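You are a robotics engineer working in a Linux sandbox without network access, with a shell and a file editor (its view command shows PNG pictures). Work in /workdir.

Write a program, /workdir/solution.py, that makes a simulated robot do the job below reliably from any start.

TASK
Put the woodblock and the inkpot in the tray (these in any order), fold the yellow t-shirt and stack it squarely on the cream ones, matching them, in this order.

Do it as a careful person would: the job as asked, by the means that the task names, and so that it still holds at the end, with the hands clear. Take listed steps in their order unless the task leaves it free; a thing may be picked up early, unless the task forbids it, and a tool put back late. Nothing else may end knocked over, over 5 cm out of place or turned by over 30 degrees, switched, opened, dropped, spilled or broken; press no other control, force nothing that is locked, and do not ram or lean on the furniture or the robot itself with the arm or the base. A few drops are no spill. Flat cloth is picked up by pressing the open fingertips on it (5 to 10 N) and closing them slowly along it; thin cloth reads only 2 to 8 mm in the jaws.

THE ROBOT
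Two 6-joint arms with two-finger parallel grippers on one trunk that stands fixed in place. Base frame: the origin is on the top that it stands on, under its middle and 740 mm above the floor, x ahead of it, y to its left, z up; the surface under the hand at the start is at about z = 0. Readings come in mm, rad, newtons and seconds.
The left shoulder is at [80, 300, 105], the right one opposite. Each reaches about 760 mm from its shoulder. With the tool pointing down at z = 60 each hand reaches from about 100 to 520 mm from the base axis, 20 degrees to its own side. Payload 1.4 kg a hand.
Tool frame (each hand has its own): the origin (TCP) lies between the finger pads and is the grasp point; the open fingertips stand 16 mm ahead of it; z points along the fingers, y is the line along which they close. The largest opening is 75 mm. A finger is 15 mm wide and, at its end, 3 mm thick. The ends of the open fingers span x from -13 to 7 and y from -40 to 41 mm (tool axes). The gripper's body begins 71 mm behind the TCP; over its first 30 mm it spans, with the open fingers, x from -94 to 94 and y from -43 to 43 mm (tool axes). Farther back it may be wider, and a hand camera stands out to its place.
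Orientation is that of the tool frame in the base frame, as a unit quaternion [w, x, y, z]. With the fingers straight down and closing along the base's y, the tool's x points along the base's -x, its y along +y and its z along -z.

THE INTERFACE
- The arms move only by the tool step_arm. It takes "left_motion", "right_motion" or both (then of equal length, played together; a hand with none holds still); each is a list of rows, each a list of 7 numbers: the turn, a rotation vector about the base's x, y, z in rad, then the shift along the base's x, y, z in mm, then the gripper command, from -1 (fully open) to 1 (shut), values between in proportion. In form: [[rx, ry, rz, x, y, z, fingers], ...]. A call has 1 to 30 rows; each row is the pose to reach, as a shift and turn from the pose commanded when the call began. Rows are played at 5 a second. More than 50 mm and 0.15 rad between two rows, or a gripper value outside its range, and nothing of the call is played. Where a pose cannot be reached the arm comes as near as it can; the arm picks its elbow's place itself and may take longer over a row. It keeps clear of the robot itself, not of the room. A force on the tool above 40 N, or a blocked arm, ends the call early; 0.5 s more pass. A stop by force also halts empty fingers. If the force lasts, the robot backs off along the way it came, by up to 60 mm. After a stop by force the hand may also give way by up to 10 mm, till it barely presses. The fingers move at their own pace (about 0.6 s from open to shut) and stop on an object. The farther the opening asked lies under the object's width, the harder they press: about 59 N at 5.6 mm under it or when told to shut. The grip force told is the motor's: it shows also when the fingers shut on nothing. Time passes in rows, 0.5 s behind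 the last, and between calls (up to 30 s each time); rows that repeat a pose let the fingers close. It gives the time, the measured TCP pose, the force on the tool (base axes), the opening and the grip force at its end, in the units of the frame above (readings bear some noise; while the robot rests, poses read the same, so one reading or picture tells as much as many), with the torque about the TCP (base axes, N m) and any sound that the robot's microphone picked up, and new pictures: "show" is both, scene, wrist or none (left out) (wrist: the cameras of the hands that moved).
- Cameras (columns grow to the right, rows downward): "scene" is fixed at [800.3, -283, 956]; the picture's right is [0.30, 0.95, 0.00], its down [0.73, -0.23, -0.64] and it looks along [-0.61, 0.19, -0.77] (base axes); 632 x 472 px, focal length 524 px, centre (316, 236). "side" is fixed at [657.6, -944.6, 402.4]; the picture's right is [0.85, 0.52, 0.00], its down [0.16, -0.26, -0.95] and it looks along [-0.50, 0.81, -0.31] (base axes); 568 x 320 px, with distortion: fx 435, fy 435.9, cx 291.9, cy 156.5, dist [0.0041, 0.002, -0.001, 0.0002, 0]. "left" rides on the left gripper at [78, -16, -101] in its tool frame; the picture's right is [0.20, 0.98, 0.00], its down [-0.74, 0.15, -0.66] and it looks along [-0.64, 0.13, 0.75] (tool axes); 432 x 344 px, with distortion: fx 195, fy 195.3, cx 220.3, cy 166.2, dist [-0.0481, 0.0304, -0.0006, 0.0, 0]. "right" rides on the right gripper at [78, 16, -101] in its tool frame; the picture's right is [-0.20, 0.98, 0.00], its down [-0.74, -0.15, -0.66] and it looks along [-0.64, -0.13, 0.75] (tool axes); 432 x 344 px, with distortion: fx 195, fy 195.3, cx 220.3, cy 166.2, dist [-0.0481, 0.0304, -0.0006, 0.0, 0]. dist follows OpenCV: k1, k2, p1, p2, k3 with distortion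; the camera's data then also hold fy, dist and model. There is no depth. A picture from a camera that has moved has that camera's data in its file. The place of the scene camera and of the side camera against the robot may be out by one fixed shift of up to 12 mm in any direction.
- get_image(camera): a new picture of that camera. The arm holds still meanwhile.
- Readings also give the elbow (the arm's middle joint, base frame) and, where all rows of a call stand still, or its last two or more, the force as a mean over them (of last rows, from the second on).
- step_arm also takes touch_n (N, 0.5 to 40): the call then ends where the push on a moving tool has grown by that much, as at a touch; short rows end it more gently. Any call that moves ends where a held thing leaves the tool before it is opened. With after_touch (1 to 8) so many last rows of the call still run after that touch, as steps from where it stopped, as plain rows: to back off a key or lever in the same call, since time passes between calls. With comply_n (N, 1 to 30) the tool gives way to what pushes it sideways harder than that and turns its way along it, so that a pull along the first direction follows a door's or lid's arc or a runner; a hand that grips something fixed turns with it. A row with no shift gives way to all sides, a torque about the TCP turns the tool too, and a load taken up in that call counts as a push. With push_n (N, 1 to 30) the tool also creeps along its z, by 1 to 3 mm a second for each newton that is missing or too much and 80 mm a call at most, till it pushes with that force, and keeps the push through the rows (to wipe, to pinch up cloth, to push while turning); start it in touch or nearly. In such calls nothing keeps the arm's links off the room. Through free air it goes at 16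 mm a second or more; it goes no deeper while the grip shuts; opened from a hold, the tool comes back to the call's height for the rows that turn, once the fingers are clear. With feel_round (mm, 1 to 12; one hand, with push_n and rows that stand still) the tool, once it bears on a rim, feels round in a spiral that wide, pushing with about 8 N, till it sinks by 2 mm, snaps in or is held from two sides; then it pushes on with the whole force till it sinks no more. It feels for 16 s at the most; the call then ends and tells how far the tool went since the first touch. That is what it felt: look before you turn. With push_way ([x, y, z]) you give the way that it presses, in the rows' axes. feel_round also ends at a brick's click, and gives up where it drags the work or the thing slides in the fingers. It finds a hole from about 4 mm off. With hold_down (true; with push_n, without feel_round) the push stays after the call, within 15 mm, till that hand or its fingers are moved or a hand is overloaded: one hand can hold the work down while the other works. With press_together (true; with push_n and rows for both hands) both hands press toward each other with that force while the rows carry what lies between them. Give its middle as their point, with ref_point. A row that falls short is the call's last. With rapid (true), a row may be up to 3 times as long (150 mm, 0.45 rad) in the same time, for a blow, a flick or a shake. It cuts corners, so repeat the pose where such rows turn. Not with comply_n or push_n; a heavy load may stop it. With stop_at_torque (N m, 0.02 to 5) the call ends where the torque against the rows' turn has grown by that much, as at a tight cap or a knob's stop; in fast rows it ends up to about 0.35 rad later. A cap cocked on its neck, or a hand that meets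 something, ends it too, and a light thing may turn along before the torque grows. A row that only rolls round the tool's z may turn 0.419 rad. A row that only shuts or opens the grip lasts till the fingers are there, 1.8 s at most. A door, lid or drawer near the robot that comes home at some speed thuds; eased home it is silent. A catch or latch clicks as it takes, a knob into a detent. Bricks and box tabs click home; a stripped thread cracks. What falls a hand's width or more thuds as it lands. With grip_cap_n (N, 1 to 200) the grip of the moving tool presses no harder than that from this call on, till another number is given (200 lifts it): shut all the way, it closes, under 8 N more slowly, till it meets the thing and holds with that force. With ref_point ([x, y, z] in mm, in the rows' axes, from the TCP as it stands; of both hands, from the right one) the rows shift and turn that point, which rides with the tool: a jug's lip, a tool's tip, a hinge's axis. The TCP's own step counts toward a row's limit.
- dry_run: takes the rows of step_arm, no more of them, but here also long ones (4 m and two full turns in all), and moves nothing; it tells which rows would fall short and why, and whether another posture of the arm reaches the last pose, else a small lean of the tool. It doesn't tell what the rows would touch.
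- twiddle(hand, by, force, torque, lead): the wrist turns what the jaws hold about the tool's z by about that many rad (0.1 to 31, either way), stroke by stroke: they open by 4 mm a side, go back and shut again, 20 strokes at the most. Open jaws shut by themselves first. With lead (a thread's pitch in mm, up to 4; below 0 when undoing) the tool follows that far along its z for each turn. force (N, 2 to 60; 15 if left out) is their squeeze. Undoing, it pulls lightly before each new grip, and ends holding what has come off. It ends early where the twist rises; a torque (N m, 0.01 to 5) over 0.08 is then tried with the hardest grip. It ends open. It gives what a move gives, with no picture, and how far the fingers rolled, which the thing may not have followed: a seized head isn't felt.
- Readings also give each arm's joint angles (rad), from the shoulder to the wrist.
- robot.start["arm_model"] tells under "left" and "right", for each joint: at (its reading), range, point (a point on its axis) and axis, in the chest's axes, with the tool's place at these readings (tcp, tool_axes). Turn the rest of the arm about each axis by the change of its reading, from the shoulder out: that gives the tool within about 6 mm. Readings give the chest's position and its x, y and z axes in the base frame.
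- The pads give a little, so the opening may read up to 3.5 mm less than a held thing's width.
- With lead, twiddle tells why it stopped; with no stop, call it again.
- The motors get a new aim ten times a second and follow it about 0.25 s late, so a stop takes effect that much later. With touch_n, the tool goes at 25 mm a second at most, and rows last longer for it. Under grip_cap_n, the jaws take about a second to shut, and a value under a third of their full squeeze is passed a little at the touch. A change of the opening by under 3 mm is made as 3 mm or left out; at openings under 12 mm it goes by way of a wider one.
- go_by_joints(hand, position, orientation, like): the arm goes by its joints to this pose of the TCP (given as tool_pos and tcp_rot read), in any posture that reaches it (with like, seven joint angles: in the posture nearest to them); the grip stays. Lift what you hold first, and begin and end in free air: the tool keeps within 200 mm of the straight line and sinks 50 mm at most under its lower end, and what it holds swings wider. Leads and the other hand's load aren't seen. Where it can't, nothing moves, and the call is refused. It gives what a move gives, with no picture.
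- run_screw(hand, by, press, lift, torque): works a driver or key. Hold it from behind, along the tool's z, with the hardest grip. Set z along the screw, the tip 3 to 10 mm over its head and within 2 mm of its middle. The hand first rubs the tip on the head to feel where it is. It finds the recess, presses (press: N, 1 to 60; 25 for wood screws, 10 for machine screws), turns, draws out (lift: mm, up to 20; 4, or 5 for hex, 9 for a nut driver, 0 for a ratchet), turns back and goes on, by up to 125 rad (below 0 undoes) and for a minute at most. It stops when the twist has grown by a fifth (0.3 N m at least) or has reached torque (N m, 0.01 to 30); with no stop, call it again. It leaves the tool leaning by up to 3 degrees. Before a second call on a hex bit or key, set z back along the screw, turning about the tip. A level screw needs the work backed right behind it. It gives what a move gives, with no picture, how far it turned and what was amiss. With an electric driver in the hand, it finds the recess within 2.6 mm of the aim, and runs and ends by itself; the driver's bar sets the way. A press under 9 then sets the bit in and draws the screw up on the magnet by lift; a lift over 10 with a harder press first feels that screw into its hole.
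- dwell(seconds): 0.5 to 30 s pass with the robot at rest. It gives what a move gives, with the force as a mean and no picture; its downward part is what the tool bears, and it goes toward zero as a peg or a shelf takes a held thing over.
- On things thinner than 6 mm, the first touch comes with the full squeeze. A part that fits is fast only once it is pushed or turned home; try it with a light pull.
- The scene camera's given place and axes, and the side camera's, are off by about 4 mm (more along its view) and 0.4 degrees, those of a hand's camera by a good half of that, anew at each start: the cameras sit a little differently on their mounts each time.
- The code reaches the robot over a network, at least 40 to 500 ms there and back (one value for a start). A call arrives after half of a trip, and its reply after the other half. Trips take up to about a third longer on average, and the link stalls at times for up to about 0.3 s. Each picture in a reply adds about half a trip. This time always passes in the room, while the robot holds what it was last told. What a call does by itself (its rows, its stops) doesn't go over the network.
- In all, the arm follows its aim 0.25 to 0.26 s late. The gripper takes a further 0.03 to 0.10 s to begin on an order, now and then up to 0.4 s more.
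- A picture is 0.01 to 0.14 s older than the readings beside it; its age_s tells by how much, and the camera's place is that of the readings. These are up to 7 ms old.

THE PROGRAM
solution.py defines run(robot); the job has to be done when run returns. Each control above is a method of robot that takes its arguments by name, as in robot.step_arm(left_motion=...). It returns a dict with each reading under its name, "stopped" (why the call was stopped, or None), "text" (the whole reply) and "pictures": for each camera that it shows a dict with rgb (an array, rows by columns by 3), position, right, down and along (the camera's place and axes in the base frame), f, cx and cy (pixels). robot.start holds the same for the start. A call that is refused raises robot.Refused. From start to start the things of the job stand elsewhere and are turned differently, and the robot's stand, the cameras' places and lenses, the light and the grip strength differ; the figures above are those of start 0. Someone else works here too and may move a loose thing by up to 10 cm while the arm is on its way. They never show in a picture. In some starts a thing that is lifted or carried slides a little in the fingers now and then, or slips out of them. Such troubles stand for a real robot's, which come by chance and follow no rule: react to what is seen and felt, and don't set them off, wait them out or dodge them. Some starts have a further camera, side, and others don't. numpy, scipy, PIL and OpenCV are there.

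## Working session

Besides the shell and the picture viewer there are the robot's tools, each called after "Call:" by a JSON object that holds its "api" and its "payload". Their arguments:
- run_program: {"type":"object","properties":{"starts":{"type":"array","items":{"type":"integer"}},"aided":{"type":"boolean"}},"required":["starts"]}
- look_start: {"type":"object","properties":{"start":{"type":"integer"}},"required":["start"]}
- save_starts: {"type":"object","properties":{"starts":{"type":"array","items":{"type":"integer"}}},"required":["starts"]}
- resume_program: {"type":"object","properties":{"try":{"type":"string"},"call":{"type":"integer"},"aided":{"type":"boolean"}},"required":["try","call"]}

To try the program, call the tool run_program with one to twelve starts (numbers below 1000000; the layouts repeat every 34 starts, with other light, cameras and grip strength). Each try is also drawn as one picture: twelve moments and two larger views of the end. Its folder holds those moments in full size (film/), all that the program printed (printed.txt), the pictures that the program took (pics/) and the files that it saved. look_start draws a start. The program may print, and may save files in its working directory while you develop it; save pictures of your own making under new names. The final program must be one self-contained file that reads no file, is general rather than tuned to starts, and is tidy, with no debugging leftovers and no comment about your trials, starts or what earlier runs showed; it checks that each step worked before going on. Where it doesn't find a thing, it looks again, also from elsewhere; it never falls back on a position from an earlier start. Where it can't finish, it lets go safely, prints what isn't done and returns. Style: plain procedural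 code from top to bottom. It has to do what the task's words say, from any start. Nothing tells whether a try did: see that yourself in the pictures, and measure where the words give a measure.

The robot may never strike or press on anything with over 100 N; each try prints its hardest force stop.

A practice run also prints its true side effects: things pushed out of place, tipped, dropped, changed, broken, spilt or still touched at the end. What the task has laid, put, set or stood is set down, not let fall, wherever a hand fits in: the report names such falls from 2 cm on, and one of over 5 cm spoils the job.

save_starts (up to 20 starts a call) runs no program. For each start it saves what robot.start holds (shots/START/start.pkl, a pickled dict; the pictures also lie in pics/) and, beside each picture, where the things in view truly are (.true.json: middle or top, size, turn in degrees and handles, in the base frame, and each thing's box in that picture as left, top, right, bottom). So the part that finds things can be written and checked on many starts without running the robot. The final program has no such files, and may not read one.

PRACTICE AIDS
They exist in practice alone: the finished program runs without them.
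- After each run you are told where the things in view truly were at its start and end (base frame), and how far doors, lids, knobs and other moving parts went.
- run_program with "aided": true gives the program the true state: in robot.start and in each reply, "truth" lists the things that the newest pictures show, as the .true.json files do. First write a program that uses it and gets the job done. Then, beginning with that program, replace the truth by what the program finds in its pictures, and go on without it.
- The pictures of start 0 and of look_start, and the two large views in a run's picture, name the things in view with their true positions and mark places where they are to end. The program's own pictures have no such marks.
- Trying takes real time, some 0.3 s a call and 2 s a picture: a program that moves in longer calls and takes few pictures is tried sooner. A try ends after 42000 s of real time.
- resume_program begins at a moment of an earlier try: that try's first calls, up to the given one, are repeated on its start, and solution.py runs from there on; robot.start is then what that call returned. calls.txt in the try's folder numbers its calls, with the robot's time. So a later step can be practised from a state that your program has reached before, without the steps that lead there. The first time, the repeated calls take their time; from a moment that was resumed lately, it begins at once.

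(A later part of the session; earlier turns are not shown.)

View /workdir/pics/m.png

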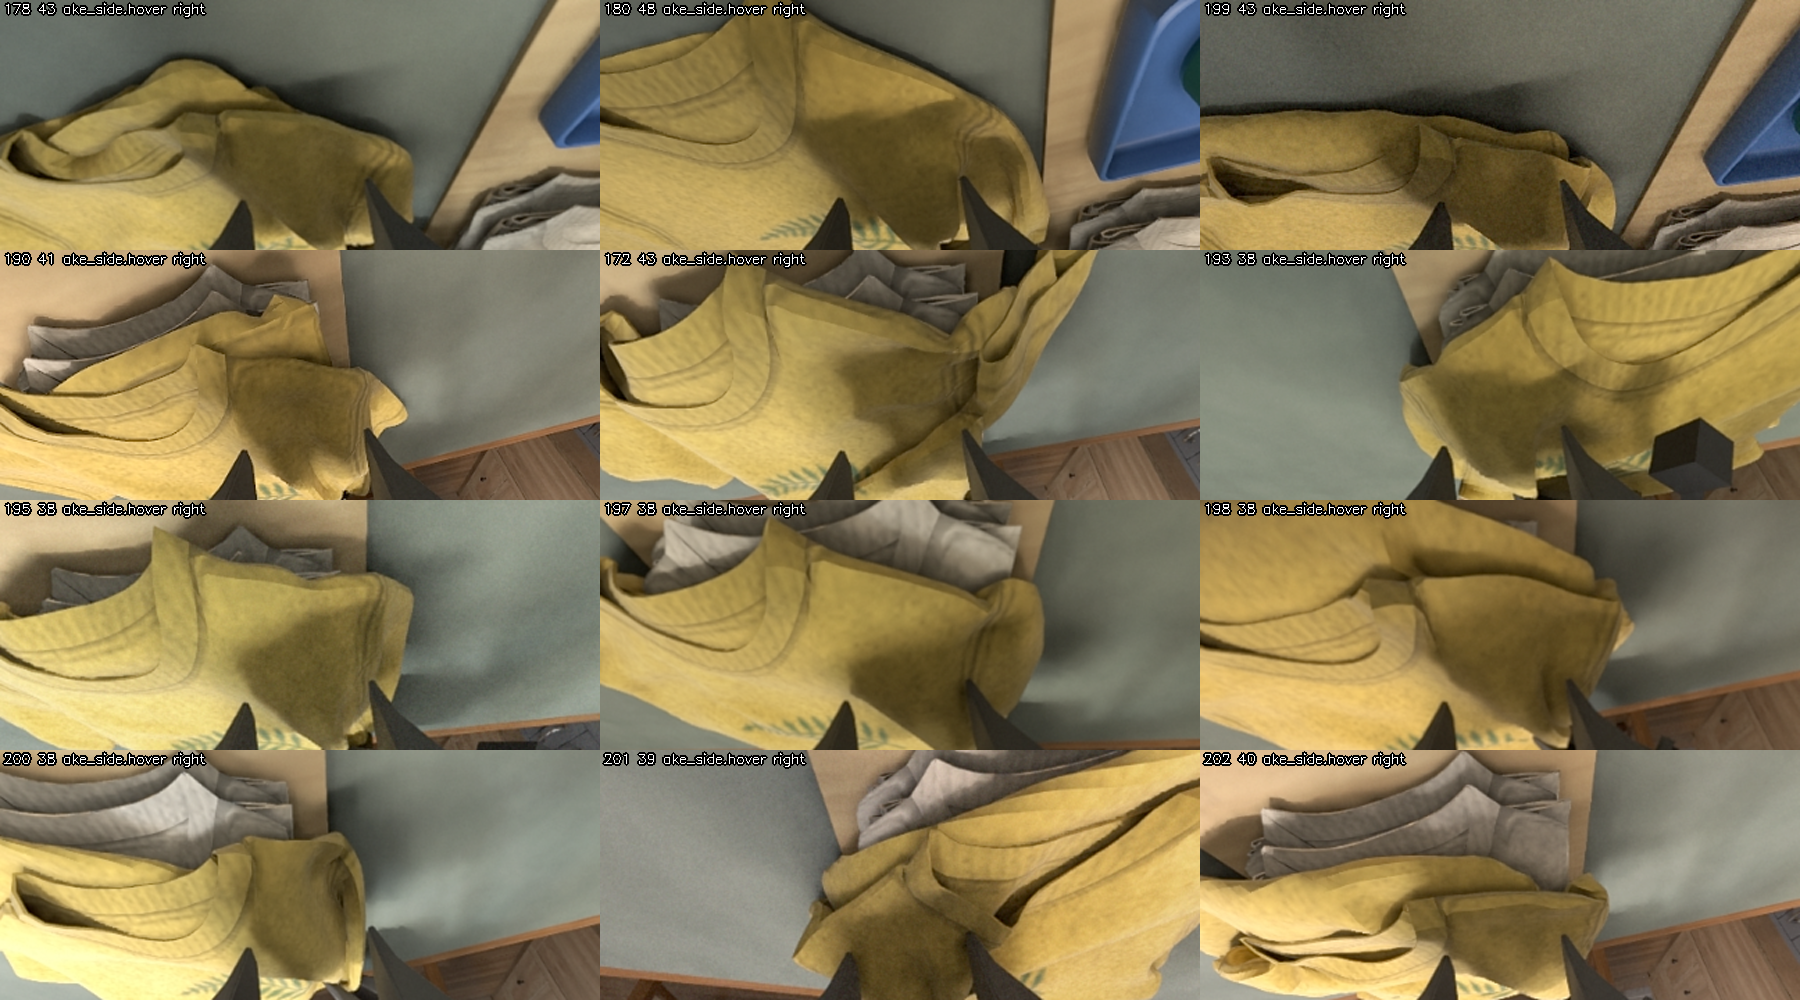

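```bash
cd /workdir && wc -l src/*.py && cat src/e_shirt.py
```

```text
  273 src/a_arms.py
  249 src/b_eyes.py
  127 src/c_hands.py
  103 src/d_things.py
  257 src/e_shirt.py
   62 src/f_run.py
 1071 total
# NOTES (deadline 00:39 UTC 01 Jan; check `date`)
## Simulator cost
- run_program: 12 starts run in PARALLEL, ~50 real s per sim s (30 alone); cloth at rest ~6. push_n pinches are very slow (4-13 sim s). Reply is ~1000 tokens/start + prints -> print little, log to log.pkl.
- A row out of reach ends the call with stopped=None (text has 'out of reach'); own IK in dev/kin.py matches readings.
- "arm would meet the robot's body" when right TCP is within ~150 mm of its base (60,-300).
## Layouts (34, shots/N has start.pkl + truth; truths.txt)
- heap has the same shape in all layouts (shift + yaw 142..177 of centre->neck). Heap frame u->neck: sleeve C corner (78,-98), other C corner (118,-27), sleeve D corner (-94,79); truth own C (72,-84), D (-72,61).
- table front edge x=480..580, right edge y=-770..-420; board right edge y=-162..+255 (mostly ~-110), pile y=-27..376, collar of the pile toward the robot. Arm plate x<100,y -400..-200.
- left arm pinch reach r<=640 from (60,300) (tilt<=35-40, camera low), tool-down reach 468.
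## Shirt: two-layer tube, body ~325 wide x ~440, sleeves droop, span ~500, fern on front. Target 189x229.
- run 004: right drags C to the left arm, left pinches C, right pinches D, lift+stretch (span 450-490), drag toward robot -> nearly flat, FRONT UP, collar (100 mm) flopped under, sleeve C often twisted. Hanging, front faces +x.
## Files: dev/kin.py (ik/fk), dev/lib1.py (motion lib), dev/util.py (proj, topview, log, pics), dev/mont.py, dev/fake.py
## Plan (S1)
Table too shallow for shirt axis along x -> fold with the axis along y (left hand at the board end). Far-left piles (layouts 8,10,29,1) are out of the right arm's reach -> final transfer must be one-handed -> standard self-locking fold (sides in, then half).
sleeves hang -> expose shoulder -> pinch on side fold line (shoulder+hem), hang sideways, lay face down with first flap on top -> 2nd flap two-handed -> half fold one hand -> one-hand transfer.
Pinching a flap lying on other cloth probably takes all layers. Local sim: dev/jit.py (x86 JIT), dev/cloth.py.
## Context 2: use 23:42 UTC 31 Dec as the hard deadline.
P8 (primary): A drag C, B sleeve hang+lay, mid-pinch half fold (2 hands, lay away from robot, chest up), pinch on side fold line (collar end + fold end), Z-lay on the pile.


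# ---------------------------------------------------------------- the shirt

# From the shirt's middle: where its shoulders are held (and how far inside its edge), and the lines of the side folds.
SHOULDERS, INSET, FOLD_LINE = {"left": 114.0, "right": -128.0}, 5.0, 95.0
# From the collar of the halved shirt: its hem and its fold; and how far from its ends the hands take it.
HEM, LENGTH, FROM_END = 48.0, 225.0, {"left": 27.0, "right": 79.0}
SHIFT, SPEED, JAWS = 28.0, 200, 60.0
END, FAR, TOUCH, TWIST = 63, 114, 32, 16


def see_shirt(frame, length, width, z):
    """A map of the shirt, which is expected within this rectangle."""
    now["overview"] = clear_view(frame, length, width, z)
    shirt = shirt_map(now["overview"], z)
    if not (shirt > 0).any():
        raise Trouble("the shirt is nowhere to be seen")
    return shirt


def drag_out(pile):
    """Drags the heap by its sleeve toward the left arm, which draws the collar and the shoulders out."""
    heap = GRID[shirt_map(now["overview"], 20) > 0]
    middle = heap.mean(0) if len(heap) > 1000 else (260, pile[1] - 560)
    cuff = end_of(see_shirt((*middle, 0), 300, 340, 3), 108, 32)
    yaw = min(40, radial("right", cuff) + 105)
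    leans = hover({"right": cuff}, {"right": [(yaw, 0)]}, 0, 34)
    closer = end_of(shirt_map(look("right"), 3), 108, 32, cuff)
    cuff = cuff if closer is None else closer
    pinch({"right": cuff}, 0, leans, 34, (1.5, 9), 8, {"right": [-8 * unit(108)] * 2})
    # A heap near the robot is drawn outward too, so that the right hand finds room at its shoulder.
    outward = max(270 - cuff[0], 0)
    goal = np.array([320 + outward / 4, max(min(placed(pile, -63, -155)[1], max(cuff[1] + 310, -60)), cuff[1] + 240, -80)])
    on_pile = in_frame(pile, goal)[1] > -150
    first = cuff + 60 * unit(95 if cuff[0] > 230 or cuff[1] > -300 else 50)
    second = (335 + 0.7 * outward, max(first[1] + 30, goal[1] - 150))
    end = (*goal, 16 + PILE_TOP * on_pile)
    leans = best_grips({"right": grip_options("right", end, [(yaw, 0)])})[2]
    carry({"right": [(*cuff, 134), (*first, 134), (*second, 134), (*(goal + [outward / 5, -40]), 128), end],
           "left": [here("left"), here("left"), (290, max(goal[1] + 280, 220), 170, 0)]}, 250, leans=leans)
    let_go(["right"], 40)
    now["collar"] = np.array([*(goal - [120, 200]), -12]), 0.0


def shoulder_point(collar, across):
    """A point just inside the shirt's upper edge, so far from its middle, and the heading from the edge inward."""
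    inward = collar[2] - np.sign(across) * 25
    return placed(collar, np.interp(abs(across), EDGE_ACROSS, EDGE_BELOW), across) + INSET * unit(inward), inward


def aim_at_shoulder(hand, collar, across, z):
    """Where to pinch a shoulder, as the hand that hovers over it sees it."""
    shirt = shirt_map(look(hand), z + 4 + z / 6) * (np.linalg.norm(GRID - tip_of(hand)[:2], axis=-1) < 125)
    expected = np.array([*placed(collar, 7 * (hand == "left"), 0), collar[2]])
    misfit, closer = find_collar(shirt, expected, np.array([17, 17, 5]), 125, 4.5)
    now.setdefault("notes", []).append(("collar2", misfit, in_frame(collar, closer)))
    # The dragged sleeve may bulge beyond the left shoulder.
    return inside_edge(shirt, *shoulder_point(closer, across), INSET, 8 if hand == "left" else 20)


def side_places(length, side):
    """Where the hands pinch the halved shirt, from its collar: on the line of one side fold."""
    return {"left": (length - FROM_END["left"], side * FOLD_LINE), "right": (FROM_END["right"], side * FOLD_LINE)}


def plan_halving(pile):
    """Where the halved shirt's collar is to lie and how high, and on which side it is then easiest to pinch."""
    places = [(*placed(pile, -LENGTH / 2 - 12, -side * shift), pile[2], PILE_TOP, side, (shift - SHIFT) / 50)
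              for side in (-1, 1) for shift in (SHIFT, SHIFT + 17)]
    places += [(235, min(pile[1] - 300, -30 - 50 * side), 3, 0.0, side, 1) for side in (-1, 1)]
    options = []
    for *frame, z, side, cost in places:
        for hand, place in side_places(LENGTH, side).items():
            point = placed(frame, *place)
            easiest = grip_options(hand, (*point, z), yaws_for(hand, point, frame[2] + 90, 15))[0]
            cost += easiest[0] + (max(easiest[2] - 15, 0) / 15) ** 2
        cost += 5 * (side > 0 and reach_across(pile, -35, PILE_TOP) < END + 35)
        options.append((cost, side, z, *frame))
    _, side, z, *frame = min(options)
    now.setdefault("notes", []).append(("target", frame, z, side))
    return np.array(frame), z, side


def take_shoulders(target, target_z):
    """Pinches both shoulders, with yaws that also serve for laying the shirt down at target."""
    place, z = now["collar"]
    shirt = see_shirt((*placed(place, 70, 0), place[2]), 240, 460, z + 4)
    misfit, collar = find_collar(shirt, place, np.array([60, 60, 35] if z == 0 else [30, 30, 12]), 128, 12)
    now.setdefault("notes", []).append(("collar1", misfit, collar, place))
    if misfit > 6:
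        raise Trouble("the collar is not to be seen")
    now["collar"] = collar, z
    points, yaws, nudges = {}, {}, {}
    for hand, across in SHOULDERS.items():
        points[hand], inward = shoulder_point(collar, across)
        end = (*placed(target, *in_frame(collar, points[hand])), target_z)
        yaws[hand] = [(yaw, cost + grip_options(hand, end, [(yaw + target[2] - collar[2], 0)])[0][0])
                      for yaw, cost in yaws_for(hand, points[hand], inward, 25)]
        nudges[hand] = (10 * unit(inward), 8 * unit(heading_of(collar[:2] - points[hand])) - 4 * unit(inward))
    leans = hover(points, yaws, z, 60)
    points = {hand: aim_at_shoulder(hand, collar, across, z) for hand, across in SHOULDERS.items()}
    pinch(points, z, leans, 28, (1.8, 3.6), 8, nudges)


def halve(target, z, side):
    """Hangs the shirt from its shoulders and lays it down with its collar at target, its lower half under its chest."""
    line = tip_of("left") - tip_of("right")
    places = {hand: shoulder_point((0, 0, 0), across)[0] for hand, across in SHOULDERS.items()}
    between = places["left"] - places["right"]
    taut = (np.linalg.norm(line[:2]) - np.linalg.norm(between)) / 2 + 2
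    ways = {}
    for hand, outward in zip(HANDS, (1, -1)):
        below, across = places[hand] + [0, outward * taut]
        yaw = here(hand)[3] + target[2] + heading_of(between) - heading_of(line)
        # The hem touches down later where it hangs beside the pile, so that hand stays behind the other.
        late = 16 * (z > 0 and side * outward < 0)
        path = ((HEM + 5 - late, 463 - below), (HEM + 20 - late, 410 - below), (LENGTH + 42 - late / 2, 223 - below),
                (LENGTH + 32 - late / 2, 217 - below), (below + 18, 28), (below, 8))
        path = [(*placed(target, along, across), z + height, yaw) for along, height in path]
        rise = [tip_of(hand) + [0, 0, 90], (370, tip_of(hand)[1], 440), (370, path[0][1], path[0][2] + 8)]
        ways[hand] = rise + path
    leans = best_grips({hand: grip_options(hand, ways[hand][-2][:3], [(ways[hand][-2][3], 0)]) for hand in HANDS})[2]
    carry({hand: ways[hand][:4] for hand in HANDS}, 300, wait=3, show="scene")
    carry({hand: ways[hand][4:6] for hand in HANDS}, SPEED, wait=1)
    carry({hand: ways[hand][6:8] for hand in HANDS}, SPEED, leans=leans)
    carry({hand: ways[hand][8:] for hand in HANDS}, 100, leans=leans)
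    heading = heading_of(tip_of("left") - tip_of("right")) - heading_of(between)
    collar = np.mean([placed((*tip_of(hand)[:2], heading), *-places[hand]) for hand in HANDS], 0)
    now["collar"] = np.array([*collar, heading]), z
    let_go(HANDS, 34)


def take_side(side):
    """Pinches the halved shirt through all its layers on the line of one side fold. Returns the frame of its middle."""
    collar, z = now["collar"]
    shirt = see_shirt((*placed(collar, LENGTH / 2, 0), collar[2]), 280, 360, z + 10)
    lengths = [300 - edge_along(shirt, placed(collar, 300, side * across), collar[2] + 180, 160) for across in (0, 60, 90)]
    length = np.nanmedian(lengths + [LENGTH])
    now.setdefault("notes", []).append(("lengths", lengths, collar))
    ends = []
    for hand, inward, inset, least, wish in (("left", collar[2] + 180, 27, 3.0, 0), ("right", collar[2], 52, 3.8, 18)):
        point = placed(collar, *side_places(length, side)[hand]) + now["aside"][hand] * unit(collar[2] + 90)
        leans = hover({hand: point}, {hand: yaws_for(hand, point, collar[2] + 90, 15)}, z, JAWS, wish)
        closer = inside_edge(shirt_map(look(hand), z + 10), point, inward, inset, 22)
        now.setdefault("notes", []).append(("aim", hand, in_frame(collar, point), in_frame(collar, closer)))
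        point += 0.8 * (closer - point)
        pinch({hand: point}, z, leans, JAWS, (least, JAWS), 10, {hand: [12 * unit(inward)] * 2})
        ends.append(in_frame(collar, point - FROM_END[hand] * unit(inward))[0])
    return np.array([*placed(collar, np.mean(ends), 0), collar[2]])


def fold_sides(middle, side, pile):
    """Hangs the halved shirt from the line of one side fold and lays it on the pile, both sides under its middle."""
    z = now["collar"][1]
    yaws = {hand: here(hand)[3] + pile[2] - middle[2] for hand in HANDS}
    held = {hand: in_frame(middle, tip_of(hand)) for hand in HANDS}
    ways = together(middle, held, yaws, [(0, -20 * side, z + 100), (0, -50 * side, z + 300)])
    for hand, taut, late in (("left", 5, TWIST), ("right", -5, 0)):
        # The end without the sleeve touches down later, so its hand stays behind the other.
        for across, height in ((TOUCH + 15 + late, 345), (TOUCH + late, 295), (late / 2 - FAR, 162), (late / 2 + 5 - FAR, 154),
                               (END - 10, 28), (END, 12)):
            across = min(side * across + now["aside"][hand], reach_across(pile, held["right"][0], PILE_TOP + height) + 3 * late)
            ways[hand].append((*placed(pile, held[hand][0] + taut, across), PILE_TOP + height, yaws[hand]))
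    # The hand whose fingers would point away from the shirt's middle ends upright; the other one makes room.
    upright = "left" if side < 0 else "right"
    cost, _, leans = best_grips({upright: grip_options(upright, ways[upright][-1][:3], [(yaws[upright], 0)])})
    leans = leans if cost < 1.5 else {}
    carry({hand: ways[hand][:3] for hand in HANDS}, 250, wait=5, show="scene")
    carry({hand: ways[hand][3:5] for hand in HANDS}, SPEED, wait=1)
    carry({hand: ways[hand][5:7] for hand in HANDS}, SPEED, leans=leans)
    carry({hand: ways[hand][7:] for hand in HANDS}, 100, leans=leans)
    now["collar"] = np.array([*placed(pile, -LENGTH / 2, 0), pile[2]]), PILE_TOP
    let_go(HANDS, 24)


def reach_across(frame, along, z):
    """How far to the left of a frame's axis the right hand reaches at this height."""
    base = in_frame(frame, BASE["right"])
    return base[1] + np.sqrt((20 + np.sqrt(752 ** 2 - (z - 105) ** 2)) ** 2 - (along - base[0]) ** 2)


def pat(pile):
    """Presses the loops of the folds flat, all round the stack."""
    spots = [placed(pile, *spot) for spot in ((-50, 68), (20, 68), (84, 68), (84, 0), (84, -68), (20, -68), (-50, -68))]
    for hand in HANDS:
        mine = [spot for spot in spots if (hand == "left") == (np.linalg.norm(spot - BASE["left"][:2]) < 530)]
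        if mine:
            hover({hand: mine[0]}, {hand: [(radial(hand, mine[0]), 0)]}, PILE_TOP + 30, 30)
            move({hand: [(*spot, PILE_TOP + height, radial(hand, spot)) for spot in mine for height in (66, 8, 8, 8, 66, 66)]}, 350)


def flaws(pile):
    """What the scene camera shows to be wrong with the folded shirt's outline, in words; empty if it is neat."""
    shirt = np.minimum(see_shirt(pile, 330, 300, PILE_TOP + 6), shirt_map(now["overview"], PILE_TOP + 20))
    points = in_frame(pile, GRID[shirt > 0])
    if len(points) < 2000:
        return ["it is not on the pile"]
    low, high = np.percentile(points, [0.1, 99.9], axis=0)
    size = np.array([PILE_LENGTH, PILE_WIDTH])
    fill = len(points) * CELL ** 2 / np.prod(high - low)
    now.setdefault("notes", []).append(("outline", low, high, fill * 100))
    checks = {"its size is not that of the pile": abs(high - low - size).max() > 28,
              "its edges are not those of the pile": max(abs(low + size / 2).max(), abs(high - size / 2).max()) > 27,
              "it is not square": fill < 0.78}
    return [words for words, wrong in checks.items() if wrong]


def put_down(pile):
    """Lowers whatever the hands still hold onto what lies below, and lets go."""
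    hands = [hand for hand in HANDS if now["opening"][hand] == 0]
    if hands:
        on_board = any(abs(in_frame(pile, tip_of(hand))[1]) < 130 for hand in hands)
        move({hand: [(*tip_of(hand)[:2], min(tip_of(hand)[2], 15 + PILE_TOP * on_board))] for hand in hands}, 150)
        let_go(hands, 60)


def fold_shirt(pile):
    """Folds the shirt in half and then on both sides. What does not come out neat is laid out and folded anew."""
    target, z, side = plan_halving(pile)
    shift = sight_pile(pile, side)
    pile, target = pile + shift, target + shift
    drag_out(pile)
    for attempt in range(ATTEMPTS):
        try:
            take_shoulders(target, z)
            halve(target, z, side)
            fold_sides(take_side(side), side, pile)
            pat(pile)
            wrong = flaws(pile)
        except Trouble as trouble:
            put_down(pile)
            wrong = [str(trouble)]
        if not wrong:
            return
        print(f"The shirt is not neat yet: {', '.join(wrong)}.")
    raise Trouble("the shirt does not come out neat")


def sight_pile(pile, side):
    """Each hand looks at the pile's corner where it will lay the shirt. Returns how far the scene camera is out."""
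    errors = {}
    for hand, along in (("left", 80), ("right", -60)):
        point = placed(pile, along, side * 62)
        yaws = yaws_for(hand, point, pile[2] + 90, 15)
        if grip_options(hand, (*point, PILE_TOP + 18), yaws)[0][0] < 2:
            hover({hand: point}, {hand: yaws}, PILE_TOP - 18, 75)
            error = in_frame(pile, pile_beside(hand, pile))
            now.setdefault("notes", []).append(("sight", hand, error, pile))
            errors |= {hand: error} if np.linalg.norm(error) < 42 else {}
    mean = 0.9 * np.mean(list(errors.values()) or [[0, 0]], 0)
    now["aside"] = {hand: 0.9 * errors[hand][1] - mean[1] if hand in errors else 0.0 for hand in HANDS}
    now["scene shift"] = np.append(placed(pile, *mean) - pile[:2], 0)
    return now["scene shift"]


ATTEMPTS = 3
```

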